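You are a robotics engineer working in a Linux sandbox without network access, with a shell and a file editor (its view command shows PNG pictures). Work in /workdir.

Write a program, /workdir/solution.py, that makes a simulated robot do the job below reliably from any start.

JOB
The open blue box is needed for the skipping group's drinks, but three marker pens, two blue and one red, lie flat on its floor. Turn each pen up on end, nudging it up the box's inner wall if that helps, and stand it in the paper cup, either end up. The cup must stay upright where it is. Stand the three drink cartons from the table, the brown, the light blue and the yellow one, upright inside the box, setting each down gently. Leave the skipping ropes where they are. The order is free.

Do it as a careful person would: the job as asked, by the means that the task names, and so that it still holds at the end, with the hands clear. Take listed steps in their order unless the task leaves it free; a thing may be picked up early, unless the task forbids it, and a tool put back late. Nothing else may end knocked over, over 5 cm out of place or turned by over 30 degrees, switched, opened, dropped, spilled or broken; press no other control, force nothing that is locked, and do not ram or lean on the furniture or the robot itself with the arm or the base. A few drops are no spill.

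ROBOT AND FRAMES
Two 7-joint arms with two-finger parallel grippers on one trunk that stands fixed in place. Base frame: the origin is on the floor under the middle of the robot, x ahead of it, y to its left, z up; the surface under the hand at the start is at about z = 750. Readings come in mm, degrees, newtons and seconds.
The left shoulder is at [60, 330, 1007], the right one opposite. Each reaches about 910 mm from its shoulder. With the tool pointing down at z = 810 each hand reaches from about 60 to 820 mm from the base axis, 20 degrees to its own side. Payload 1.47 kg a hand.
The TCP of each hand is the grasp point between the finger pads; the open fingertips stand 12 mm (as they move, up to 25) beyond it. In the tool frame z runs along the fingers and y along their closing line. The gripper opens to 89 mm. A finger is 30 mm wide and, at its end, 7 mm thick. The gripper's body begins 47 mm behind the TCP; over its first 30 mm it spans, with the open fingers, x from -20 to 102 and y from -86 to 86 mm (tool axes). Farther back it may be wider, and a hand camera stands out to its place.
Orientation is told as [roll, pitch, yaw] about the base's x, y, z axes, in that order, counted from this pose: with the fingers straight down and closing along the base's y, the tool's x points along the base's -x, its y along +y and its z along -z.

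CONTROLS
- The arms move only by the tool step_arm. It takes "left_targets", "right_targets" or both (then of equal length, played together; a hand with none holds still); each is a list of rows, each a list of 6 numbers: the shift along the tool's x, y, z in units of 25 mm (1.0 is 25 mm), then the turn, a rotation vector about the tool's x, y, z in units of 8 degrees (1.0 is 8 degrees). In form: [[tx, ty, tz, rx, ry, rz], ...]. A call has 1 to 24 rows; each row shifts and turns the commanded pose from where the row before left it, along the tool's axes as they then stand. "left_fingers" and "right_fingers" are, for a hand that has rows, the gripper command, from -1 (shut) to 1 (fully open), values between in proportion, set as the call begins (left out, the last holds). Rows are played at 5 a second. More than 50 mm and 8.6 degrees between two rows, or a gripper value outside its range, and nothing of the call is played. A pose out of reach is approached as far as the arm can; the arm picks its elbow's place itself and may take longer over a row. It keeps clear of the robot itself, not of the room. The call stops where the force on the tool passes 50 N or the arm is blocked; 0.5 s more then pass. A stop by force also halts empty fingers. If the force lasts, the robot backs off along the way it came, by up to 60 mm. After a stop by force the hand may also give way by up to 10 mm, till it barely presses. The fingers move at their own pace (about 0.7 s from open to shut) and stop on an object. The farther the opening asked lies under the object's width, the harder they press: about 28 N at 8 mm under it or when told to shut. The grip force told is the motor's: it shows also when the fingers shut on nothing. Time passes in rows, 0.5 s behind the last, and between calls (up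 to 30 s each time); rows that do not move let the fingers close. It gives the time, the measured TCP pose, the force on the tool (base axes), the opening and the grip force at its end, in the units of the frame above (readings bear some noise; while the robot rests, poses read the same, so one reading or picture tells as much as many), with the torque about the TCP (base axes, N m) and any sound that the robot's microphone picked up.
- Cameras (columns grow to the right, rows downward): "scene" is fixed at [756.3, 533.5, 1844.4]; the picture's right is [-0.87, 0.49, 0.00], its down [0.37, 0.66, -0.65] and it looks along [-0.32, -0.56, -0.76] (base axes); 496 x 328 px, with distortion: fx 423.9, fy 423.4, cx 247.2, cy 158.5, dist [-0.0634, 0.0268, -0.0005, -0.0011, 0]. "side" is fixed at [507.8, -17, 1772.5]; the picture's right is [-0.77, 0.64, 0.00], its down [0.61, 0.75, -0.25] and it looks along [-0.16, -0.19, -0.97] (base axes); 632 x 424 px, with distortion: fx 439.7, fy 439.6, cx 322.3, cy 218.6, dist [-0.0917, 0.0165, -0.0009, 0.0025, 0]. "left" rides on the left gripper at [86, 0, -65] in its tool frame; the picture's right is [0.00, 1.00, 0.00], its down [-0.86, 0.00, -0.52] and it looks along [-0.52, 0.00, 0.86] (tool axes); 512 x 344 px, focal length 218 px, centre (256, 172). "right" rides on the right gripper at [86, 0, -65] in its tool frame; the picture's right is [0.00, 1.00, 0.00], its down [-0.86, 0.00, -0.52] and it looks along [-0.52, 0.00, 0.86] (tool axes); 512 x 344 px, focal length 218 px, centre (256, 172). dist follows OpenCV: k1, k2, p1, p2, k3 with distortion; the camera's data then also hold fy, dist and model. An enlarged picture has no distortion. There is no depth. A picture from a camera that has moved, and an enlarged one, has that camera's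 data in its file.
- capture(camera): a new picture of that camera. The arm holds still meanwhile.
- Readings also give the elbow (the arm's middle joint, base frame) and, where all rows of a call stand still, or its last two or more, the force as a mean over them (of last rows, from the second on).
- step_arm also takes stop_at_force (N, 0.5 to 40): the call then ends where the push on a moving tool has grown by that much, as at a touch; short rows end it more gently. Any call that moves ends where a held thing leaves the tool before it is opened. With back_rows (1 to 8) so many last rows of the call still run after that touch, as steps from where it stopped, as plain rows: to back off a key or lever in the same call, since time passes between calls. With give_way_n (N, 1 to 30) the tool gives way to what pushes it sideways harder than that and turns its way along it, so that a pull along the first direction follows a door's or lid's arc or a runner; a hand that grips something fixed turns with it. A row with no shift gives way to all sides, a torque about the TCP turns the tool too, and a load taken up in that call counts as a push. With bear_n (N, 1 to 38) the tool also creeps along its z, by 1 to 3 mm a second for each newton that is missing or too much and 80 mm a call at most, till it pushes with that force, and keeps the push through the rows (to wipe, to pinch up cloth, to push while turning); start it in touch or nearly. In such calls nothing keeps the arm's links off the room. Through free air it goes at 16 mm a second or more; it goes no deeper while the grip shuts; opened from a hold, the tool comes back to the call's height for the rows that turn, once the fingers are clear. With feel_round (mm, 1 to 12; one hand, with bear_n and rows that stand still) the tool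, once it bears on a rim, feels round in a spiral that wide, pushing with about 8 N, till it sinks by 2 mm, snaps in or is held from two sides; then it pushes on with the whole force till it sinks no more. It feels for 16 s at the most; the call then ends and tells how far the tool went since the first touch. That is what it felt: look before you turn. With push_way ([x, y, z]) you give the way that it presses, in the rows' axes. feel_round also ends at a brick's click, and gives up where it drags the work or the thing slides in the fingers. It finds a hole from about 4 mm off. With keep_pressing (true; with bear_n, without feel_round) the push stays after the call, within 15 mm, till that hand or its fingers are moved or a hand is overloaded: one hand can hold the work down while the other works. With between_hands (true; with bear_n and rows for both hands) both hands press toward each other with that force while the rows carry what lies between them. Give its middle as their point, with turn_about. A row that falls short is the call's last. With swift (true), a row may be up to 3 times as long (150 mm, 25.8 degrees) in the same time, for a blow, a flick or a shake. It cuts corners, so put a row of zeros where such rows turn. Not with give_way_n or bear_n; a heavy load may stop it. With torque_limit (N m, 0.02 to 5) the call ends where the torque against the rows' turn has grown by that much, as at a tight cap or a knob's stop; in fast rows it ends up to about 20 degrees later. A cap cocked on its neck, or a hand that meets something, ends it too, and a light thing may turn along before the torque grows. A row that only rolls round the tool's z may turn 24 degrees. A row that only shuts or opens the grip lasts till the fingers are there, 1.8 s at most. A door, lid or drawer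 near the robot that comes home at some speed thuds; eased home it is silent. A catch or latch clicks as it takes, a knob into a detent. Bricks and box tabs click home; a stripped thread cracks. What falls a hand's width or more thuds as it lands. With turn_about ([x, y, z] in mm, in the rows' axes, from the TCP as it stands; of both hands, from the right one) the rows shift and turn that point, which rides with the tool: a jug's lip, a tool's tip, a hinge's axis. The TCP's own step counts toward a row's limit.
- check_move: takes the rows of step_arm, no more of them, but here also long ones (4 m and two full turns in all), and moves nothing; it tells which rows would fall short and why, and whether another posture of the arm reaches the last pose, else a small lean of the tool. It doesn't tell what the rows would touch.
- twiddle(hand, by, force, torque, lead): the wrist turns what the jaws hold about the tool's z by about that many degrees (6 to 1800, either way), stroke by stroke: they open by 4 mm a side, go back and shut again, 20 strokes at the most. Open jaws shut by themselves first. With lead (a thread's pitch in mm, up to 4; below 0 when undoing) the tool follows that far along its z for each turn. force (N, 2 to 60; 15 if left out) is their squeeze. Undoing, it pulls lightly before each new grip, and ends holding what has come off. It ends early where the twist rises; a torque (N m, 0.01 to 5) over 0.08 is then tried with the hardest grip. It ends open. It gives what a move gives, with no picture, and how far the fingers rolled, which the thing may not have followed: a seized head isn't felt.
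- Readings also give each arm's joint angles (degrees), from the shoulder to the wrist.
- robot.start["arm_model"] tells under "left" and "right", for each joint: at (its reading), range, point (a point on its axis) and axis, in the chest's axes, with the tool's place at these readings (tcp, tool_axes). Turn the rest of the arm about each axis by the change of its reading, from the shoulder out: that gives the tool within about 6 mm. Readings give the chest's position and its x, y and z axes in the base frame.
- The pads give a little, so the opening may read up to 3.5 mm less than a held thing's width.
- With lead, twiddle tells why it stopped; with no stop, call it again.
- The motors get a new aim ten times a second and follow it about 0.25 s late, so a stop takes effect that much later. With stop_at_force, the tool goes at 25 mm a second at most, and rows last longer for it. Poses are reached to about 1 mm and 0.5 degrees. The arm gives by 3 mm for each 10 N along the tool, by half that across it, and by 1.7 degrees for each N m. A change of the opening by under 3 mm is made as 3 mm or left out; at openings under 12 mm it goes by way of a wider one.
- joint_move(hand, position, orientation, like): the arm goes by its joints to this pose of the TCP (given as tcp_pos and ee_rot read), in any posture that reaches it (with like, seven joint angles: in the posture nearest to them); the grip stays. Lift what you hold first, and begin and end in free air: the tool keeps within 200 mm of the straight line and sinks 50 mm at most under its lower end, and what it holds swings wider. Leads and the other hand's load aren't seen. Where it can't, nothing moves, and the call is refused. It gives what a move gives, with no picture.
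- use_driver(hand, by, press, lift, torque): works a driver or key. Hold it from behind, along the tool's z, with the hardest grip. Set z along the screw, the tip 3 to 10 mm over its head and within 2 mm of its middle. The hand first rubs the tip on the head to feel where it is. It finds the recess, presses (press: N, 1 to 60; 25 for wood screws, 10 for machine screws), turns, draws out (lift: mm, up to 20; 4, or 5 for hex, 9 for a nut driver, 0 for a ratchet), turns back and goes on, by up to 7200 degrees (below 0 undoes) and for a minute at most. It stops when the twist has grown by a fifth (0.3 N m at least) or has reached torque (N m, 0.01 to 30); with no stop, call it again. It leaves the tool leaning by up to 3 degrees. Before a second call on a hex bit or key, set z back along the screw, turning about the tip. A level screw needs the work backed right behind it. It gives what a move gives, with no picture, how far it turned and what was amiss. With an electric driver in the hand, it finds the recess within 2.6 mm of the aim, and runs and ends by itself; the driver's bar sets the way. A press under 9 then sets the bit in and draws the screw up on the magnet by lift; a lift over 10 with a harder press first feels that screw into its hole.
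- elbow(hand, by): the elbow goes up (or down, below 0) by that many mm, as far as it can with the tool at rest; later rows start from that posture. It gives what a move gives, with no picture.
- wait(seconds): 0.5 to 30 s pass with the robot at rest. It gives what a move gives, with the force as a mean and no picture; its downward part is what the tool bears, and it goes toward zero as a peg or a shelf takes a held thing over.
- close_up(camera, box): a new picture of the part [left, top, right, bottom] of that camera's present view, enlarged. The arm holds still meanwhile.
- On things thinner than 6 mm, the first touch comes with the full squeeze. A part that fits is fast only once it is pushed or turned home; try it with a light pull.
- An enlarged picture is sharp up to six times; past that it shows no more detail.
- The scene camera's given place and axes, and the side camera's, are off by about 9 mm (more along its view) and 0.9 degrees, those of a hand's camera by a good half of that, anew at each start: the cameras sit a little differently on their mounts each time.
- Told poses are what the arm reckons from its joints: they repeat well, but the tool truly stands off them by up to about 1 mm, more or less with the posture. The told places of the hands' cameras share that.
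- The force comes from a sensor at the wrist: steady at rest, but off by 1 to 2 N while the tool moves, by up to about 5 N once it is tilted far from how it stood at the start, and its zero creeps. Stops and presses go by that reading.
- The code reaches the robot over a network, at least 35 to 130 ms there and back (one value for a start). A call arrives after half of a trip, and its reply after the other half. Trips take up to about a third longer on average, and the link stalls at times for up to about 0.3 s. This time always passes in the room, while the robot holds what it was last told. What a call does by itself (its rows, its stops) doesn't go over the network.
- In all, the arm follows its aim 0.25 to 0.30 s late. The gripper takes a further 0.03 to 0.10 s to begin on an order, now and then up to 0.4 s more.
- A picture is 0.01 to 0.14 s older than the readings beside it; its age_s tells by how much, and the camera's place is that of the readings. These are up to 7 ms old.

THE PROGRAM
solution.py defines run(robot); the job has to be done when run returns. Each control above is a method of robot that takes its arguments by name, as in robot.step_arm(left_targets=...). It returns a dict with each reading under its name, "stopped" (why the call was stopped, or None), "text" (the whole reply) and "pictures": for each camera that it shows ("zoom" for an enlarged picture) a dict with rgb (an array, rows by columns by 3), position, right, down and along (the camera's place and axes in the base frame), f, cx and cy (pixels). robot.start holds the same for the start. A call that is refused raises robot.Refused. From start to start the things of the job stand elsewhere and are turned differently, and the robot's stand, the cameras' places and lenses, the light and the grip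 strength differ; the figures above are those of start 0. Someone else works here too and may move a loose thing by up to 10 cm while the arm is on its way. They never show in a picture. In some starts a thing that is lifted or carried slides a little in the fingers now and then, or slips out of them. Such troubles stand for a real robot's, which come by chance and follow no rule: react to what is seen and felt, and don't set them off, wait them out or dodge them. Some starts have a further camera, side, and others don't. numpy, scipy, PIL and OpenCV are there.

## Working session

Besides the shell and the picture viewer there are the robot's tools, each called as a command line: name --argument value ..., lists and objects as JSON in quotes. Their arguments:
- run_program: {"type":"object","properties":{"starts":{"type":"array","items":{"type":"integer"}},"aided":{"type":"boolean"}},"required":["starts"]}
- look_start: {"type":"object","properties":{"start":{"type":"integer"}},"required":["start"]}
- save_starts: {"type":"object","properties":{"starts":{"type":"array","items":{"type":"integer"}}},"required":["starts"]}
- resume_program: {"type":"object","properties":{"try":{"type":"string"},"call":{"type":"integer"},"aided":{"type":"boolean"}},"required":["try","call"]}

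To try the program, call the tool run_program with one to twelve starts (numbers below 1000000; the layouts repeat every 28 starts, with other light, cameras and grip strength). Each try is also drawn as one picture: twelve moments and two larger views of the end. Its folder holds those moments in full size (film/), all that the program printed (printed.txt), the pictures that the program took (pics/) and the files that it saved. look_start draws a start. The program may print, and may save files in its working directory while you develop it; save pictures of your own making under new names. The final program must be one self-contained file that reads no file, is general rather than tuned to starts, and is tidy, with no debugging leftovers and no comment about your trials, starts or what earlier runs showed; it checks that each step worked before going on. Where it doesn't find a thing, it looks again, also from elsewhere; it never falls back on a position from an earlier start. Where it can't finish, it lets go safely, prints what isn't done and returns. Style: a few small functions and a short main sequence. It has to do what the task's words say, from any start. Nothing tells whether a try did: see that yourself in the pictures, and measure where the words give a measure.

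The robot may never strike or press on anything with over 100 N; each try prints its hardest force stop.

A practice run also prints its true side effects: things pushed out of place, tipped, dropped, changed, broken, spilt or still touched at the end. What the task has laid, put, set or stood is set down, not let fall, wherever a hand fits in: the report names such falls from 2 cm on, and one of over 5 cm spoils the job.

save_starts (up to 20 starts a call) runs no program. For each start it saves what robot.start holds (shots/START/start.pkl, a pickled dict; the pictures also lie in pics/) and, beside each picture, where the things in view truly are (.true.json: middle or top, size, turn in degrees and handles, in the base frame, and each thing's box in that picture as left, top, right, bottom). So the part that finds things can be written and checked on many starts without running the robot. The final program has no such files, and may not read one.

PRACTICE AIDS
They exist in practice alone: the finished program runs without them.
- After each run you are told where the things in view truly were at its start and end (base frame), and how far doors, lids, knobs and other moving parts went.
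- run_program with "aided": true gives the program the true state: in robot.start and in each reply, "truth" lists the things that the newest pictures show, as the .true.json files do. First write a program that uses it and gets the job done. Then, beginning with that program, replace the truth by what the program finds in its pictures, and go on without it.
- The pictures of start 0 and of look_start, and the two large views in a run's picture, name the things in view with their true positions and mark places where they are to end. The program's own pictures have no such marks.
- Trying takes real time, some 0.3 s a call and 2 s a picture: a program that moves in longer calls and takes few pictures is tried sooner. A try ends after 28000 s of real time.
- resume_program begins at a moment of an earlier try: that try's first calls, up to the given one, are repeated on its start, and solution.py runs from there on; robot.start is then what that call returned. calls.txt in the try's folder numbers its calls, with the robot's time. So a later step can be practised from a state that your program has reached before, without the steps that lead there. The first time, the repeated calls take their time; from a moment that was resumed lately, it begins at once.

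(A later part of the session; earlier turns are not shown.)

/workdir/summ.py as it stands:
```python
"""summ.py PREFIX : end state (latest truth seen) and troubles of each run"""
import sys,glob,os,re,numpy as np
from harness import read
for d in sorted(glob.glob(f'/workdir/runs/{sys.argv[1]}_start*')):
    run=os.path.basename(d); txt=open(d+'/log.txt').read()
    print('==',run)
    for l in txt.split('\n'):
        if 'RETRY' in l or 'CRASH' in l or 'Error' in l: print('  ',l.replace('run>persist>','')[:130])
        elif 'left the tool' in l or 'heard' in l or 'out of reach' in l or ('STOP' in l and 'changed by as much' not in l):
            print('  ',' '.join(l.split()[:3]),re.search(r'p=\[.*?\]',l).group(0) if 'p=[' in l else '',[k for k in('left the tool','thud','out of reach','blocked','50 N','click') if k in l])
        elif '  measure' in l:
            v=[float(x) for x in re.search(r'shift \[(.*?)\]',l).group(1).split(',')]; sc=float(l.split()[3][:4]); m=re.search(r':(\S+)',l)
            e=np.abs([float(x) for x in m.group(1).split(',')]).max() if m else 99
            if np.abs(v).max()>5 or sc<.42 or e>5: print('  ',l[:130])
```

run_program --starts '[113,114,115,116,117,118,119,120,121,122,123,124]' --aided true

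```text
start 113: the program ran to its end; ended at 481 s after 293 calls; force stops 0; side effects: none; picture: runs/027_start113/film.png
truly, at the start (base frame, mm): marker pen middle [476.0, -86.0, 762.0], turned -87.0 degrees; paper cup middle [454.0, -308.0, 806.0], turned -179.0 degrees; marker pen middle [441.0, -88.0, 762.0], turned -87.0 degrees; marker pen middle [511.0, -84.0, 762.0], turned -87.0 degrees; cocoa milk carton middle [440.0, 432.0, 802.0], turned -114.0 degrees; blue storage box top [476.0, -86.0, 753.0], turned -87.0 degrees; plain milk carton middle [521.0, 211.0, 802.0], turned -33.0 degrees; banana milk carton middle [568.0, -321.0, 802.0], turned 174.0 degrees; right box clip middle [482.0, -205.0, 857.0], turned to 186.0 degrees (shut 0.0, open 186.0); left box clip middle [470.0, 33.0, 857.0], turned to 186.0 degrees (shut 0.0, open 186.0); blue storage box middle [476.0, -86.0, 819.0], turned -87.0 degrees
truly, at the end (base frame, mm): marker pen middle [448.0, -333.0, 823.0], turned -114.0 degrees; paper cup middle [453.0, -309.0, 806.0], turned -179.0 degrees; marker pen middle [474.0, -297.0, 823.0], turned 31.0 degrees; marker pen middle [434.0, -293.0, 823.0], turned 141.0 degrees; cocoa milk carton middle [478.0, -88.0, 805.0], turned -177.0 degrees; blue storage box top [477.0, -86.0, 753.0], turned -87.0 degrees; plain milk carton middle [476.0, -28.0, 805.0], turned 3.0 degrees; banana milk carton middle [481.0, -146.0, 805.0], turned -86.0 degrees; right box clip middle [483.0, -204.0, 857.0], turned to 185.9 degrees (shut 0.0, open 186.0)
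truly, parts that move: right box clip turns from 0 (shut) to 186 (open) degrees: 186 at the start, 185.9 to 186 on the way, 185.9 at the end; left box clip turns from 0 (shut) to 186 (open) degrees: 186 at the start, 185.9 to 186 on the way, 185.9 at the end; pink-corded blue plain handle swivel turns from 0 (shut) to 360 (open) degrees: 0 at the start, 0 to 0 on the way, 0 at the end; pink-corded blue counter handle swivel turns from 0 (shut) to 360 (open) degrees: 0 at the start, 0 to 0 on the way, 0 at the end; green counter handle swivel turns from 0 (shut) to 360 (open) degrees: 0 at the start, 0 to 0 on the way, 0 at the end; green plain handle swivel turns from 0 (shut) to 360 (open) degrees: 0 at the start, 0 to 0 on the way, 0 at the end
Trying again: it has been moved
Trying again: it slipped out

start 114: the program ran to its end; ended at 387 s after 231 calls; force stops 0; side effects: none; picture: runs/027_start114/film.png
truly, at the start (base frame, mm): marker pen middle [470.0, -179.0, 762.0], turned -90.0 degrees; paper cup middle [413.0, -382.0, 806.0], turned -161.0 degrees; marker pen middle [435.0, -179.0, 762.0], turned -90.0 degrees; marker pen middle [505.0, -179.0, 762.0], turned -90.0 degrees; cocoa milk carton middle [525.0, 266.0, 802.0], turned 80.0 degrees; blue storage box top [470.0, -179.0, 753.0], turned -90.0 degrees; plain milk carton middle [481.0, 56.0, 802.0], turned 54.0 degrees; banana milk carton middle [532.0, -569.0, 802.0], turned 133.0 degrees; left box clip middle [470.0, -60.0, 857.0], turned to 186.0 degrees (shut 0.0, open 186.0); right box clip middle [470.0, -298.0, 857.0], turned to 186.0 degrees (shut 0.0, open 186.0); blue storage box middle [470.0, -179.0, 819.0], turned -90.0 degrees
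truly, at the end (base frame, mm): marker pen middle [412.0, -407.0, 823.0], turned -89.0 degrees; paper cup middle [412.0, -382.0, 806.0], turned -161.0 degrees; marker pen middle [432.0, -369.0, 823.0], turned 31.0 degrees; marker pen middle [389.0, -368.0, 823.0], turned 148.0 degrees; cocoa milk carton middle [473.0, -179.0, 805.0], turned 0.0 degrees; blue storage box top [470.0, -179.0, 753.0], turned -90.0 degrees; plain milk carton middle [469.0, -121.0, 805.0], turned 1.0 degrees; banana milk carton middle [469.0, -239.0, 805.0], turned -179.0 degrees; right box clip middle [470.0, -298.0, 857.0], turned to 185.9 degrees (shut 0.0, open 186.0); blue storage box middle [470.0, -179.0, 819.0], turned -90.0 degrees
truly, parts that move: left box clip turns from 0 (shut) to 186 (open) degrees: 186 at the start, 185.9 to 186 on the way, 185.9 at the end; right box clip turns from 0 (shut) to 186 (open) degrees: 186 at the start, 185.9 to 186 on the way, 185.9 at the end; green counter handle swivel turns from 0 (shut) to 360 (open) degrees: 0 at the start, 0 to 0 on the way, 0 at the end; pink-corded blue plain handle swivel turns from 0 (shut) to 360 (open) degrees: 0 at the start, 0 to 0 on the way, 0 at the end; pink-corded blue counter handle swivel turns from 0 (shut) to 360 (open) degrees: 0 at the start, 0 to 0 on the way, 0 at the end; green plain handle swivel turns from 0 (shut) to 360 (open) degrees: 0 at the start, 0 to 0 on the way, 0 at the end; red plain handle swivel turns from 0 (shut) to 360 (open) degrees: 0 at the start, 0 to 0 on the way, 0 at the end

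start 115: the program ran to its end; ended at 396 s after 231 calls; force stops 0; side effects: none; picture: runs/027_start115/film.png
truly, at the start (base frame, mm): marker pen middle [391.0, -39.0, 762.0], turned -63.0 degrees; paper cup middle [481.0, -362.0, 806.0], turned -133.0 degrees; marker pen middle [360.0, -55.0, 762.0], turned -63.0 degrees; marker pen middle [422.0, -23.0, 762.0], turned -63.0 degrees; cocoa milk carton middle [407.0, 307.0, 802.0], turned -149.0 degrees; blue storage box top [391.0, -39.0, 753.0], turned -63.0 degrees; plain milk carton middle [382.0, 456.0, 802.0], turned -103.0 degrees; banana milk carton middle [454.0, -543.0, 802.0], turned -124.0 degrees; left box clip middle [336.0, 66.0, 857.0], turned to 186.0 degrees (shut 0.0, open 186.0); right box clip middle [446.0, -145.0, 857.0], turned to 186.0 degrees (shut 0.0, open 186.0); blue storage box middle [391.0, -39.0, 819.0], turned -63.0 degrees; blue cord of the green skipping rope middle [647.0, -298.0, 753.0]
truly, at the end (base frame, mm): marker pen middle [473.0, -385.0, 822.0], turned -120.0 degrees; paper cup middle [480.0, -363.0, 806.0], turned -132.0 degrees; marker pen middle [500.0, -350.0, 823.0], turned 38.0 degrees; marker pen middle [462.0, -346.0, 823.0], turned 134.0 degrees; cocoa milk carton middle [366.0, 11.0, 805.0], turned -152.0 degrees; blue storage box top [392.0, -39.0, 753.0], turned -63.0 degrees; plain milk carton middle [392.0, -41.0, 805.0], turned -152.0 degrees; banana milk carton middle [419.0, -88.0, 805.0], turned -152.0 degrees; left box clip middle [337.0, 66.0, 857.0], turned to 185.9 degrees (shut 0.0, open 186.0); blue storage box middle [392.0, -39.0, 819.0], turned -63.0 degrees; right box clip middle [446.0, -145.0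, 857.0], turned to 185.9 degrees (shut 0.0, open 186.0); pink cord of the orange skipping rope middle [709.0, -27.0, 753.0]; pink cord of the blue skipping rope middle [651.0, 203.0, 753.0]; pink-corded blue plain handle swivel middle [726.0, 87.0, 763.0], turned to 0.0 degrees (shut 0.0, open 360.0)
truly, parts that move: left box clip turns from 0 (shut) to 186 (open) degrees: 186 at the start, 185.9 to 186 on the way, 185.9 at the end; right box clip turns from 0 (shut) to 186 (open) degrees: 186 at the start, 185.9 to 186 on the way, 185.9 at the end; pink-corded blue plain handle swivel turns from 0 (shut) to 360 (open) degrees: 0 at the start, 0 to 0 on the way, 0 at the end; pink-corded blue counter handle swivel turns from 0 (shut) to 360 (open) degrees: 0 at the start, 0 to 0 on the way, 0 at the end; green counter handle swivel turns from 0 (shut) to 360 (open) degrees: 0 at the start, 0 to 0 on the way, 0 at the end

start 116: the program ran to its end; ended at 387 s after 231 calls; force stops 0; side effects: none; picture: runs/027_start116/film.png
truly, at the start (base frame, mm): marker pen middle [452.0, -131.0, 762.0], turned -121.0 degrees; paper cup middle [531.0, -497.0, 806.0], turned -94.0 degrees; marker pen middle [422.0, -113.0, 762.0], turned -121.0 degrees; marker pen middle [482.0, -149.0, 762.0], turned -121.0 degrees; cocoa milk carton middle [526.0, 64.0, 802.0], turned -164.0 degrees; blue storage box top [452.0, -131.0, 753.0], turned -121.0 degrees; plain milk carton middle [355.0, 231.0, 802.0], turned -93.0 degrees; banana milk carton middle [451.0, -352.0, 802.0], turned 90.0 degrees; right box clip middle [391.0, -233.0, 857.0], turned to 186.0 degrees (shut 0.0, open 186.0); left box clip middle [513.0, -29.0, 857.0], turned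 to 186.0 degrees (shut 0.0, open 186.0); blue storage box middle [452.0, -131.0, 819.0], turned -121.0 degrees; blue cord of the green skipping rope middle [697.0, -298.0, 753.0]
truly, at the end (base frame, mm): marker pen middle [527.0, -522.0, 823.0], turned -105.0 degrees; paper cup middle [531.0, -497.0, 806.0], turned -94.0 degrees; marker pen middle [550.0, -483.0, 823.0], turned 31.0 degrees; marker pen middle [510.0, -484.0, 823.0], turned 156.0 degrees; cocoa milk carton middle [480.0, -83.0, 805.0], turned 149.0 degrees; blue storage box top [452.0, -131.0, 753.0], turned -121.0 degrees; plain milk carton middle [447.0, -132.0, 805.0], turned 150.0 degrees; banana milk carton middle [424.0, -180.0, 805.0], turned 149.0 degrees; left box clip middle [513.0, -29.0, 857.0], turned to 185.9 degrees (shut 0.0, open 186.0); blue storage box middle [452.0, -131.0, 819.0], turned -121.0 degrees; right box clip middle [391.0, -233.0, 857.0], turned to 185.9 degrees (shut 0.0, open 186.0); pink cord of the orange skipping rope middle [759.0, -27.0, 753.0]; blue cord of the green skipping rope middle [697.0, -298.0, 753.0]
truly, parts that move: right box clip turns from 0 (shut) to 186 (open) degrees: 186 at the start, 185.9 to 186 on the way, 185.9 at the end; left box clip turns from 0 (shut) to 186 (open) degrees: 186 at the start, 185.9 to 186 on the way, 185.9 at the end; pink-corded blue plain handle swivel turns from 0 (shut) to 360 (open) degrees: 0 at the start, 0 to 0 on the way, 0 at the end; pink-corded blue counter handle swivel turns from 0 (shut) to 360 (open) degrees: 0 at the start, 0 to 0 on the way, 0 at the end; green counter handle swivel turns from 0 (shut) to 360 (open) degrees: 0 at the start, 0 to 0 on the way, 0 at the end

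start 117: the program ran to its end; ended at 648 s after 365 calls; force stops 0; side effects: none; picture: runs/027_start117/film.png
truly, at the start (base frame, mm): marker pen middle [470.0, -115.0, 762.0], turned -90.0 degrees; paper cup middle [494.0, -382.0, 806.0], turned -105.0 degrees; marker pen middle [435.0, -115.0, 762.0], turned -90.0 degrees; marker pen middle [505.0, -115.0, 762.0], turned -90.0 degrees; cocoa milk carton middle [380.0, 205.0, 802.0], turned -146.0 degrees; blue storage box top [470.0, -115.0, 753.0], turned -90.0 degrees; plain milk carton middle [539.0, 66.0, 802.0], turned -148.0 degrees; banana milk carton middle [488.0, -539.0, 802.0], turned 148.0 degrees; left box clip middle [470.0, 4.0, 857.0], turned to 186.0 degrees (shut 0.0, open 186.0); blue storage box middle [470.0, -115.0, 819.0], turned -90.0 degrees; right box clip middle [470.0, -234.0, 857.0], turned to 186.0 degrees (shut 0.0, open 186.0); pink cord of the blue skipping rope middle [701.0, 153.0, 753.0]
truly, at the end (base frame, mm): marker pen middle [470.0, -374.0, 823.0], turned 166.0 degrees; paper cup middle [494.0, -382.0, 806.0], turned -105.0 degrees; marker pen middle [496.0, -408.0, 822.0], turned 97.0 degrees; marker pen middle [510.0, -363.0, 823.0], turned 53.0 degrees; cocoa milk carton middle [470.0, -173.0, 805.0], turned 90.0 degrees; blue storage box top [472.0, -115.0, 753.0], turned -90.0 degrees; plain milk carton middle [470.0, -57.0, 805.0], turned -179.0 degrees; banana milk carton middle [471.0, -116.0, 805.0], turned -179.0 degrees; left box clip middle [472.0, 4.0, 857.0], turned to 185.9 degrees (shut 0.0, open 186.0); blue storage box middle [472.0, -115.0, 819.0], turned -90.0 degrees; right box clip middle [471.0, -234.0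, 857.0], turned to 185.9 degrees (shut 0.0, open 186.0); pink cord of the orange skipping rope middle [759.0, -77.0, 753.0]; pink-corded blue plain handle swivel middle [776.0, 37.0, 763.0], turned to 0.0 degrees (shut 0.0, open 360.0); pink cord of the blue skipping rope middle [701.0, 153.0, 753.0]
truly, parts that move: left box clip turns from 0 (shut) to 186 (open) degrees: 186 at the start, 185.9 to 186 on the way, 185.9 at the end; right box clip turns from 0 (shut) to 186 (open) degrees: 186 at the start, 185.9 to 186 on the way, 185.9 at the end; pink-corded blue plain handle swivel turns from 0 (shut) to 360 (open) degrees: 0 at the start, 0 to 0 on the way, 0 at the end; pink-corded blue counter handle swivel turns from 0 (shut) to 360 (open) degrees: 0 at the start, 0 to 0 on the way, 0 at the end; green counter handle swivel turns from 0 (shut) to 360 (open) degrees: 0 at the start, 0 to 0 on the way, 0 at the end; green plain handle swivel turns from 0 (shut) to 360 (open) degrees: 0 at the start, 0 to 0 on the way, 0 at the end
Trying again: it slipped out
Trying again: it slipped out

start 118: the program ran to its end; ended at 410 s after 233 calls; force stops 0; side effects: none; picture: runs/027_start118/film.png
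truly, at the start (base frame, mm): marker pen middle [520.0, -124.0, 762.0], turned -90.0 degrees; paper cup middle [596.0, -511.0, 806.0], turned 97.0 degrees; marker pen middle [485.0, -124.0, 762.0], turned -90.0 degrees; marker pen middle [555.0, -124.0, 762.0], turned -90.0 degrees; cocoa milk carton middle [429.0, 133.0, 802.0], turned 72.0 degrees; blue storage box top [520.0, -124.0, 753.0], turned -90.0 degrees; plain milk carton middle [588.0, 76.0, 802.0], turned -83.0 degrees; banana milk carton middle [465.0, -511.0, 802.0], turned 109.0 degrees; right box clip middle [520.0, -243.0, 857.0], turned to 186.0 degrees (shut 0.0, open 186.0); left box clip middle [520.0, -5.0, 857.0], turned to 186.0 degrees (shut 0.0, open 186.0); blue storage box middle [520.0, -124.0, 819.0], turned -90.0 degrees
truly, at the end (base frame, mm): marker pen middle [597.0, -535.0, 823.0], turned -82.0 degrees; paper cup middle [595.0, -511.0, 806.0], turned 97.0 degrees; marker pen middle [619.0, -500.0, 823.0], turned -148.0 degrees; marker pen middle [576.0, -495.0, 823.0], turned 152.0 degrees; cocoa milk carton middle [522.0, -126.0, 805.0], turned 0.0 degrees; blue storage box top [521.0, -124.0, 753.0], turned -90.0 degrees; plain milk carton middle [521.0, -67.0, 805.0], turned -180.0 degrees; banana milk carton middle [520.0, -182.0, 805.0], turned -179.0 degrees; left box clip middle [521.0, -5.0, 857.0], turned to 185.9 degrees (shut 0.0, open 186.0); blue storage box middle [521.0, -124.0, 819.0], turned -90.0 degrees; right box clip middle [521.0, -243.0, 857.0], turned to 185.9 degrees (shut 0.0, open 186.0); blue cord of the green skipping rope middle [747.0, -248.0, 753.0]; pink cord of the orange skipping rope middle [809.0, 23.0, 753.0]
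truly, parts that move: right box clip turns from 0 (shut) to 186 (open) degrees: 186 at the start, 185.9 to 186 on the way, 185.9 at the end; left box clip turns from 0 (shut) to 186 (open) degrees: 186 at the start, 185.9 to 186 on the way, 185.9 at the end; green counter handle swivel turns from 0 (shut) to 360 (open) degrees: 0 at the start, 0 to 0 on the way, 0 at the end; pink-corded blue plain handle swivel turns from 0 (shut) to 360 (open) degrees: 0 at the start, 0 to 0 on the way, 0 at the end; green plain handle swivel turns from 0 (shut) to 360 (open) degrees: 0 at the start, 0 to 0 on the way, 0 at the end; pink-corded blue counter handle swivel turns from 0 (shut) to 360 (open) degrees: 0 at the start, 0 to 0 on the way, 0 at the end

start 119: the program ran to its end; ended at 712 s after 371 calls; force stops 0; side effects: none; picture: runs/027_start119/film.png
truly, at the start (base frame, mm): marker pen middle [517.0, 44.0, 762.0], turned -99.0 degrees; paper cup middle [579.0, -164.0, 806.0], turned -165.0 degrees; marker pen middle [482.0, 49.0, 762.0], turned -99.0 degrees; marker pen middle [552.0, 39.0, 762.0], turned -99.0 degrees; cocoa milk carton middle [487.0, 220.0, 802.0], turned 42.0 degrees; blue storage box top [517.0, 44.0, 753.0], turned -99.0 degrees; plain milk carton middle [518.0, 546.0, 802.0], turned -128.0 degrees; banana milk carton middle [463.0, -153.0, 802.0], turned -145.0 degrees; left box clip middle [535.0, 161.0, 857.0], turned to 186.0 degrees (shut 0.0, open 186.0); right box clip middle [499.0, -74.0, 857.0], turned to 186.0 degrees (shut 0.0, open 186.0); blue storage box middle [517.0, 44.0, 819.0], turned -99.0 degrees
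truly, at the end (base frame, mm): marker pen middle [576.0, -187.0, 823.0], turned -103.0 degrees; paper cup middle [579.0, -164.0, 806.0], turned -165.0 degrees; marker pen middle [600.0, -152.0, 823.0], turned 34.0 degrees; marker pen middle [561.0, -148.0, 822.0], turned 134.0 degrees; cocoa milk carton middle [529.0, 99.0, 805.0], turned -10.0 degrees; blue storage box top [518.0, 44.0, 753.0], turned -99.0 degrees; plain milk carton middle [518.0, 44.0, 805.0], turned -10.0 degrees; banana milk carton middle [508.0, -14.0, 805.0], turned 171.0 degrees; left box clip middle [537.0, 161.0, 857.0], turned to 185.9 degrees (shut 0.0, open 186.0); blue storage box middle [518.0, 44.0, 819.0], turned -99.0 degrees; right box clip middle [500.0, -74.0, 857.0], turned to 185.9 degrees (shut 0.0, open 186.0); pink cord of the blue skipping rope middle [751.0, 203.0, 753.0]; pink-corded blue plain handle swivel middle [826.0, 87.0, 763.0], turned to 0.0 degrees (shut 0.0, open 360.0); pink cord of the orange skipping rope middle [809.0, -27.0, 753.0]; pink-corded blue counter handle swivel middle [849.0, 119.0, 763.0], turned to 0.0 degrees (shut 0.0, open 360.0)
truly, parts that move: left box clip turns from 0 (shut) to 186 (open) degrees: 186 at the start, 185.9 to 186 on the way, 185.9 at the end; right box clip turns from 0 (shut) to 186 (open) degrees: 186 at the start, 185.9 to 186 on the way, 185.9 at the end; pink-corded blue plain handle swivel turns from 0 (shut) to 360 (open) degrees: 0 at the start, 0 to 0 on the way, 0 at the end; pink-corded blue counter handle swivel turns from 0 (shut) to 360 (open) degrees: 0 at the start, 0 to 0 on the way, 0 at the end; green counter handle swivel turns from 0 (shut) to 360 (open) degrees: 0 at the start, 0 to 0 on the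 way, 0 at the end; green plain handle swivel turns from 0 (shut) to 360 (open) degrees: 0 at the start, 0 to 0 on the way, 0 at the end
Trying again: it slipped out
Trying again: it met something on the way down
Trying again: it met something on the way down
Trying again: it slipped out

start 120: the program ran to its end; ended at 462 s after 266 calls; force stops 0; side effects: none; picture: runs/027_start120/film.png
truly, at the start (base frame, mm): marker pen middle [470.0, 222.0, 762.0], turned -90.0 degrees; paper cup middle [465.0, 30.0, 806.0], turned 83.0 degrees; marker pen middle [435.0, 222.0, 762.0], turned -90.0 degrees; marker pen middle [505.0, 222.0, 762.0], turned -90.0 degrees; cocoa milk carton middle [486.0, 419.0, 802.0], turned 162.0 degrees; blue storage box top [470.0, 222.0, 753.0], turned -90.0 degrees; plain milk carton middle [367.0, 598.0, 802.0], turned -146.0 degrees; banana milk carton middle [373.0, -84.0, 802.0], turned 148.0 degrees; right box clip middle [470.0, 103.0, 857.0], turned to 186.0 degrees (shut 0.0, open 186.0); blue storage box middle [470.0, 222.0, 819.0], turned -90.0 degrees; left box clip middle [470.0, 341.0, 857.0], turned to 186.0 degrees (shut 0.0, open 186.0)
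truly, at the end (base frame, mm): marker pen middle [465.0, 5.0, 823.0], turned -94.0 degrees; paper cup middle [465.0, 29.0, 806.0], turned 83.0 degrees; marker pen middle [485.0, 41.0, 823.0], turned 35.0 degrees; marker pen middle [446.0, 43.0, 822.0], turned 142.0 degrees; cocoa milk carton middle [472.0, 277.0, 805.0], turned -179.0 degrees; blue storage box top [471.0, 221.0, 753.0], turned -90.0 degrees; plain milk carton middle [472.0, 220.0, 805.0], turned 180.0 degrees; banana milk carton middle [472.0, 161.0, 805.0], turned -180.0 degrees; left box clip middle [472.0, 340.0, 857.0], turned to 185.9 degrees (shut 0.0, open 186.0); blue storage box middle [471.0, 221.0, 819.0], turned -90.0 degrees
truly, parts that move: right box clip turns from 0 (shut) to 186 (open) degrees: 186 at the start, 185.9 to 186 on the way, 185.9 at the end; left box clip turns from 0 (shut) to 186 (open) degrees: 186 at the start, 185.9 to 186 on the way, 185.9 at the end; pink-corded blue plain handle swivel turns from 0 (shut) to 360 (open) degrees: 0 at the start, 0 to 0 on the way, 0 at the end; pink-corded blue counter handle swivel turns from 0 (shut) to 360 (open) degrees: 0 at the start, 0 to 0 on the way, 0 at the end; green counter handle swivel turns from 0 (shut) to 360 (open) degrees: 0 at the start, 0 to 0 on the way, 0 at the end; green plain handle swivel turns from 0 (shut) to 360 (open) degrees: 0 at the start, 0 to 0 on the way, 0 at the end; yellow-corded blue counter handle swivel turns from 0 (shut) to 360 (open) degrees: -0 at the start, -0 to -0 on the way, -0 at the end
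Trying again: the fingers missed it

start 121: the program ran to its end; ended at 1173 s after 641 calls; force stops 0; side effects: none; picture: runs/027_start121/film.png
truly, at the start (base frame, mm): marker pen middle [460.0, -15.0, 762.0], turned -108.0 degrees; paper cup middle [404.0, -371.0, 806.0], turned -168.0 degrees; marker pen middle [427.0, -4.0, 762.0], turned -108.0 degrees; marker pen middle [493.0, -26.0, 762.0], turned -108.0 degrees; cocoa milk carton middle [554.0, 195.0, 802.0], turned 154.0 degrees; blue storage box top [460.0, -15.0, 753.0], turned -108.0 degrees; plain milk carton middle [499.0, 286.0, 802.0], turned -79.0 degrees; banana milk carton middle [579.0, -482.0, 802.0], turned -113.0 degrees; left box clip middle [497.0, 98.0, 857.0], turned to 186.0 degrees (shut 0.0, open 186.0); blue storage box middle [460.0, -15.0, 819.0], turned -108.0 degrees; right box clip middle [423.0, -128.0, 857.0], turned to 186.0 degrees (shut 0.0, open 186.0)
truly, at the end (base frame, mm): marker pen middle [401.0, -395.0, 823.0], turned -79.0 degrees; paper cup middle [403.0, -371.0, 806.0], turned -168.0 degrees; marker pen middle [420.0, -356.0, 823.0], turned 36.0 degrees; marker pen middle [380.0, -359.0, 823.0], turned 153.0 degrees; cocoa milk carton middle [554.0, 195.0, 802.0], turned 154.0 degrees; blue storage box top [461.0, -16.0, 753.0], turned -107.0 degrees; plain milk carton middle [499.0, 286.0, 802.0], turned -79.0 degrees; banana milk carton middle [579.0, -482.0, 802.0], turned -113.0 degrees; right box clip middle [426.0, -129.0, 857.0], turned to 185.9 degrees (shut 0.0, open 186.0)
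truly, parts that move: left box clip turns from 0 (shut) to 186 (open) degrees: 186 at the start, 185.9 to 186 on the way, 185.9 at the end; right box clip turns from 0 (shut) to 186 (open) degrees: 186 at the start, 185.9 to 186 on the way, 185.9 at the end; pink-corded blue plain handle swivel turns from 0 (shut) to 360 (open) degrees: 0 at the start, 0 to 0 on the way, 0 at the end; pink-corded blue counter handle swivel turns from 0 (shut) to 360 (open) degrees: 0 at the start, 0 to 0 on the way, 0 at the end; green counter handle swivel turns from 0 (shut) to 360 (open) degrees: 0 at the start, 0 to 0 on the way, 0 at the end; green plain handle swivel turns from 0 (shut) to 360 (open) degrees: 0 at the start, 0 to 0 on the way, 0 at the end; yellow-corded blue plain handle swivel turns from 0 (shut) to 360 (open) degrees: 0 at the start, 0 to 0 on the way, 0 at the end; yellow-corded blue counter handle swivel turns from 0 (shut) to 360 (open) degrees: -0 at the start, -0 to -0 on the way, -0 at the end
Trying again: the pen is not to be seen in the cup
Trying again: a thing is no longer where it was
Trying again: there was no room for the fingers
Trying again: there was no room for the fingers
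Trying again: the fingers missed it
Trying again: there was no room for the fingers
Trying again: there was no room for the fingers
Trying again: the fingers missed it
Trying again: there was no room for the fingers
Not done: 0 pen(s) are not in the cup, 3 carton(s) not in the box.

start 122: the program ran to its end; ended at 415 s after 231 calls; force stops 0; side effects: none; picture: runs/027_start122/film.png
truly, at the start (base frame, mm): marker pen middle [466.0, -186.0, 762.0], turned -72.0 degrees; paper cup middle [529.0, -456.0, 806.0], turned 35.0 degrees; marker pen middle [433.0, -197.0, 762.0], turned -72.0 degrees; marker pen middle [499.0, -175.0, 762.0], turned -72.0 degrees; cocoa milk carton middle [554.0, 68.0, 802.0], turned -66.0 degrees; blue storage box top [466.0, -186.0, 753.0], turned -72.0 degrees; plain milk carton middle [462.0, 6.0, 802.0], turned 47.0 degrees; banana milk carton middle [368.0, -541.0, 802.0], turned -126.0 degrees; left box clip middle [429.0, -73.0, 857.0], turned to 186.0 degrees (shut 0.0, open 186.0); blue storage box middle [466.0, -186.0, 819.0], turned -72.0 degrees; right box clip middle [503.0, -299.0, 857.0], turned to 186.0 degrees (shut 0.0, open 186.0); pink cord of the orange skipping rope middle [759.0, -27.0, 753.0]
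truly, at the end (base frame, mm): marker pen middle [526.0, -481.0, 823.0], turned -106.0 degrees; paper cup middle [528.0, -456.0, 806.0], turned 35.0 degrees; marker pen middle [548.0, -441.0, 823.0], turned 41.0 degrees; marker pen middle [506.0, -444.0, 823.0], turned 162.0 degrees; cocoa milk carton middle [468.0, -187.0, 805.0], turned -161.0 degrees; blue storage box top [466.0, -186.0, 753.0], turned -72.0 degrees; plain milk carton middle [449.0, -133.0, 805.0], turned 21.0 degrees; banana milk carton middle [486.0, -240.0, 805.0], turned -161.0 degrees; left box clip middle [429.0, -73.0, 857.0], turned to 185.9 degrees (shut 0.0, open 186.0); blue storage box middle [466.0, -186.0, 819.0], turned -72.0 degrees; right box clip middle [503.0, -299.0, 857.0], turned to 185.9 degrees (shut 0.0, open 186.0); blue cord of the green skipping rope middle [697.0, -298.0, 753.0]; pink cord of the orange skipping rope middle [759.0, -27.0, 753.0]
truly, parts that move: left box clip turns from 0 (shut) to 186 (open) degrees: 186 at the start, 185.9 to 186 on the way, 185.9 at the end; right box clip turns from 0 (shut) to 186 (open) degrees: 186 at the start, 185.9 to 186 on the way, 185.9 at the end; green counter handle swivel turns from 0 (shut) to 360 (open) degrees: 0 at the start, 0 to 0 on the way, 0 at the end; pink-corded blue plain handle swivel turns from 0 (shut) to 360 (open) degrees: 0 at the start, 0 to 0 on the way, 0 at the end; pink-corded blue counter handle swivel turns from 0 (shut) to 360 (open) degrees: 0 at the start, 0 to 0 on the way, 0 at the end; green plain handle swivel turns from 0 (shut) to 360 (open) degrees: 0 at the start, 0 to 0 on the way, 0 at the end

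start 123: the program ran to its end; ended at 388 s after 242 calls; force stops 0; side effects: none; picture: runs/027_start123/film.png
truly, at the start (base frame, mm): marker pen middle [445.0, 117.0, 762.0], turned -141.0 degrees; paper cup middle [475.0, -177.0, 806.0], turned 130.0 degrees; marker pen middle [423.0, 144.0, 762.0], turned -141.0 degrees; marker pen middle [467.0, 90.0, 762.0], turned -141.0 degrees; cocoa milk carton middle [537.0, 349.0, 802.0], turned -166.0 degrees; blue storage box top [445.0, 117.0, 753.0], turned -141.0 degrees; plain milk carton middle [483.0, 535.0, 802.0], turned -126.0 degrees; banana milk carton middle [568.0, -361.0, 802.0], turned 147.0 degrees; left box clip middle [538.0, 191.0, 857.0], turned to 186.0 degrees (shut 0.0, open 186.0); right box clip middle [352.0, 42.0, 857.0], turned to 186.0 degrees (shut 0.0, open 186.0); blue storage box middle [445.0, 117.0, 819.0], turned -141.0 degrees
truly, at the end (base frame, mm): marker pen middle [472.0, -201.0, 823.0], turned -93.0 degrees; paper cup middle [473.0, -178.0, 806.0], turned 130.0 degrees; marker pen middle [495.0, -165.0, 823.0], turned 24.0 degrees; marker pen middle [453.0, -164.0, 823.0], turned 143.0 degrees; cocoa milk carton middle [398.0, 77.0, 805.0], turned 129.0 degrees; blue storage box top [446.0, 117.0, 753.0], turned -142.0 degrees; plain milk carton middle [446.0, 117.0, 805.0], turned 128.0 degrees; banana milk carton middle [488.0, 150.0, 805.0], turned 128.0 degrees; left box clip middle [539.0, 191.0, 857.0], turned to 185.9 degrees (shut 0.0, open 186.0)
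truly, parts that move: left box clip turns from 0 (shut) to 186 (open) degrees: 186 at the start, 185.9 to 186 on the way, 185.9 at the end; right box clip turns from 0 (shut) to 186 (open) degrees: 186 at the start, 185.9 to 186 on the way, 185.9 at the end; pink-corded blue plain handle swivel turns from 0 (shut) to 360 (open) degrees: 0 at the start, 0 to 0 on the way, 0 at the end; pink-corded blue counter handle swivel turns from 0 (shut) to 360 (open) degrees: 0 at the start, 0 to 0 on the way, 0 at the end; green counter handle swivel turns from 0 (shut) to 360 (open) degrees: 0 at the start, 0 to 0 on the way, 0 at the end; green plain handle swivel turns from 0 (shut) to 360 (open) degrees: 0 at the start, 0 to 0 on the way, 0 at the end; red plain handle swivel turns from 0 (shut) to 360 (open) degrees: 0 at the start, 0 to 0 on the way, 0 at the end; red counter handle swivel turns from 0 (shut) to 360 (open) degrees: -0 at the start, -0 to -0 on the way, -0 at the end
Trying again: the hand did not get there

start 124: the program ran to its end; ended at 444 s after 257 calls; force stops 0; side effects: none; picture: runs/027_start124/film.png
truly, at the start (base frame, mm): marker pen middle [419.0, 0.0, 762.0], turned -90.0 degrees; paper cup middle [491.0, -305.0, 806.0], turned 90.0 degrees; marker pen middle [384.0, 0.0, 762.0], turned -90.0 degrees; marker pen middle [454.0, 0.0, 762.0], turned -90.0 degrees; cocoa milk carton middle [472.0, 202.0, 802.0], turned 148.0 degrees; blue storage box top [419.0, 0.0, 753.0], turned -90.0 degrees; plain milk carton middle [449.0, 373.0, 802.0], turned -96.0 degrees; banana milk carton middle [576.0, -476.0, 802.0], turned 153.0 degrees; right box clip middle [419.0, -119.0, 857.0], turned to 186.0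 degrees (shut 0.0, open 186.0); left box clip middle [419.0, 119.0, 857.0], turned to 186.0 degrees (shut 0.0, open 186.0); blue storage box middle [419.0, 0.0, 819.0], turned -90.0 degrees
truly, at the end (base frame, mm): marker pen middle [489.0, -329.0, 823.0], turned -89.0 degrees; paper cup middle [490.0, -305.0, 806.0], turned 91.0 degrees; marker pen middle [510.0, -294.0, 823.0], turned 24.0 degrees; marker pen middle [469.0, -292.0, 823.0], turned 152.0 degrees; cocoa milk carton middle [419.0, 56.0, 805.0], turned 180.0 degrees; blue storage box top [417.0, -1.0, 753.0], turned -91.0 degrees; plain milk carton middle [419.0, -3.0, 805.0], turned 179.0 degrees; banana milk carton middle [416.0, -59.0, 805.0], turned 180.0 degrees; right box clip middle [416.0, -120.0, 857.0], turned to 185.9 degrees (shut 0.0, open 186.0); left box clip middle [418.0, 118.0, 857.0], turned to 185.9 degrees (shut 0.0, open 186.0)
truly, parts that move: right box clip turns from 0 (shut) to 186 (open) degrees: 186 at the start, 185.9 to 186 on the way, 185.9 at the end; left box clip turns from 0 (shut) to 186 (open) degrees: 186 at the start, 185.9 to 186 on the way, 185.9 at the end; pink-corded blue plain handle swivel turns from 0 (shut) to 360 (open) degrees: 0 at the start, 0 to 0 on the way, 0 at the end; pink-corded blue counter handle swivel turns from 0 (shut) to 360 (open) degrees: 0 at the start, 0 to 0 on the way, 0 at the end; green counter handle swivel turns from 0 (shut) to 360 (open) degrees: 0 at the start, 0 to 0 on the way, 0 at the end; green plain handle swivel turns from 0 (shut) to 360 (open) degrees: 0 at the start, 0 to 0 on the way, 0 at the end; red plain handle swivel turns from 0 (shut) to 360 (open) degrees: 0 at the start, 0 to 0 on the way, 0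 at the end
Trying again: it has been moved
```

```bash
cd /workdir; python summ.py 027 | cut -c1-140
```

```text
== 027_start113
   98   RETRY it has been moved move_next>fetch_pen>take_lying>still_there>check
   243 step_arm rise>move>call p=[440.6, 433.2, 968.1] ['left the tool']
   243   RETRY it slipped out move_next>fetch_carton>take_standing>rise>move><genexpr>>step>call
== 027_start114
   217   measure left 0.47:0.2,0.9,-1.4 shift [0.7, 0.3, 14.9] at [0.6, 0.3, 58.3] dir [-0.04, 0.0, -1.0]
== 027_start115
== 027_start116
   198   measure right 0.64:-1.2,0.3,-1.3 shift [-0.1, -1.1, 7.6] at [-0.6, -1.1, 51.6] dir [-0.02, 0.0, -1.0]
== 027_start117
   83 step_arm look>move>call p=[414.1, -484.8, 1049.6] ['left the tool', 'thud']
   83   RETRY it slipped out move_next>stand_in_cup>look_in_cup>look_again>look>picture>move><genexpr>>step>call
   286 joint_move stand_in_box>travel>call p=[450.5, 54.4, 1072.8] ['left the tool', 'thud']
   286   RETRY it slipped out move_next>stand_in_box>travel>call
== 027_start118
== 027_start119
   176 step_arm rise>move>call p=[486.9, 220.2, 1005.0] ['left the tool', 'thud']
   176   RETRY it slipped out move_next>fetch_carton>take_standing>rise>move><genexpr>>step>call
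   210   measure right 0.50@[510, -14, 1002]! shift [-0.8, 0.5, -7.1] at [-0.9, 0.5, 36.4] dir [-0.15, -0.01, -0.99]
   212   RETRY it met something on the way down move_next>stand_in_box>set_down>check
   221   measure right 0.48:1.0,-4.9,7.7 shift [-2.9, 0.2, -0.9] at [-3.8, 0.7, 35.5] dir [-0.27, 0.08, -0.96]
   223   RETRY it met something on the way down move_next>stand_in_box>set_down>check
   283   measure right 0.72:1.6,0.0,-1.2 shift [-1.6, 0.6, 7.5] at [27.8, 0.6, 26.8] dir [0.95, 0.02, 0.3]
   309 step_arm rise>move>call p=[517.6, 546.6, 1004.3] ['left the tool']
   309   RETRY it slipped out move_next>fetch_carton>take_standing>rise>move><genexpr>>step>call
== 027_start120
   216   RETRY the fingers missed it move_next>fetch_carton>take_lying>take
== 027_start121
   123   measure right 0.70:0.9,0.5,-1.6 shift [5.6, 0.3, 2.4] at [7.5, 0.3, 72.4] dir [0.01, 0.01, -1.0]
   166   RETRY the pen is not to be seen in the cup move_next>stand_in_cup>check
   217   RETRY a thing is no longer where it was move_next>fetch_pen>look_again
   277   RETRY there was no room for the fingers move_next>fetch_pen>take_lying
   337   RETRY there was no room for the fingers move_next>fetch_pen>take_lying
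   394   RETRY the fingers missed it move_next>fetch_pen>take_lying>take
   455   RETRY there was no room for the fingers move_next>fetch_pen>take_lying
   514   RETRY there was no room for the fingers move_next>fetch_pen>take_lying
   572   RETRY the fingers missed it move_next>fetch_pen>take_lying>take
   633   RETRY there was no room for the fingers move_next>fetch_pen>take_lying
== 027_start122
== 027_start123
   216 step_arm travel>move>call p=[507.9, 57.2, 1038.9] ['out of reach']
   218 step_arm stand_in_box>move>call p=[507.8, 57.0, 1039.4] ['out of reach']
   218   RETRY the hand did not get there move_next>stand_in_box>check
   225   measure right 0.64:1.4,1.1,7.0 shift [1.9, -0.3, -8.3] at [0.5, 0.1, 36.6] dir [-0.07, 0.01, -1.0]
== 027_start124
   98   RETRY it has been moved move_next>fetch_pen>take_lying>still_there>check
   136   measure left 0.63:1.3,-1.5,5.7 shift [4.2, -0.0, -2.5] at [33.4, -0.0, 19.6] dir [0.99, 0.01, 0.14]
   138   measure left 0.62:1.4,-1.5,5.7 shift [-0.1, -0.1, -0.1] at [33.3, -0.1, 19.5] dir [0.99, 0.01, 0.15]
```

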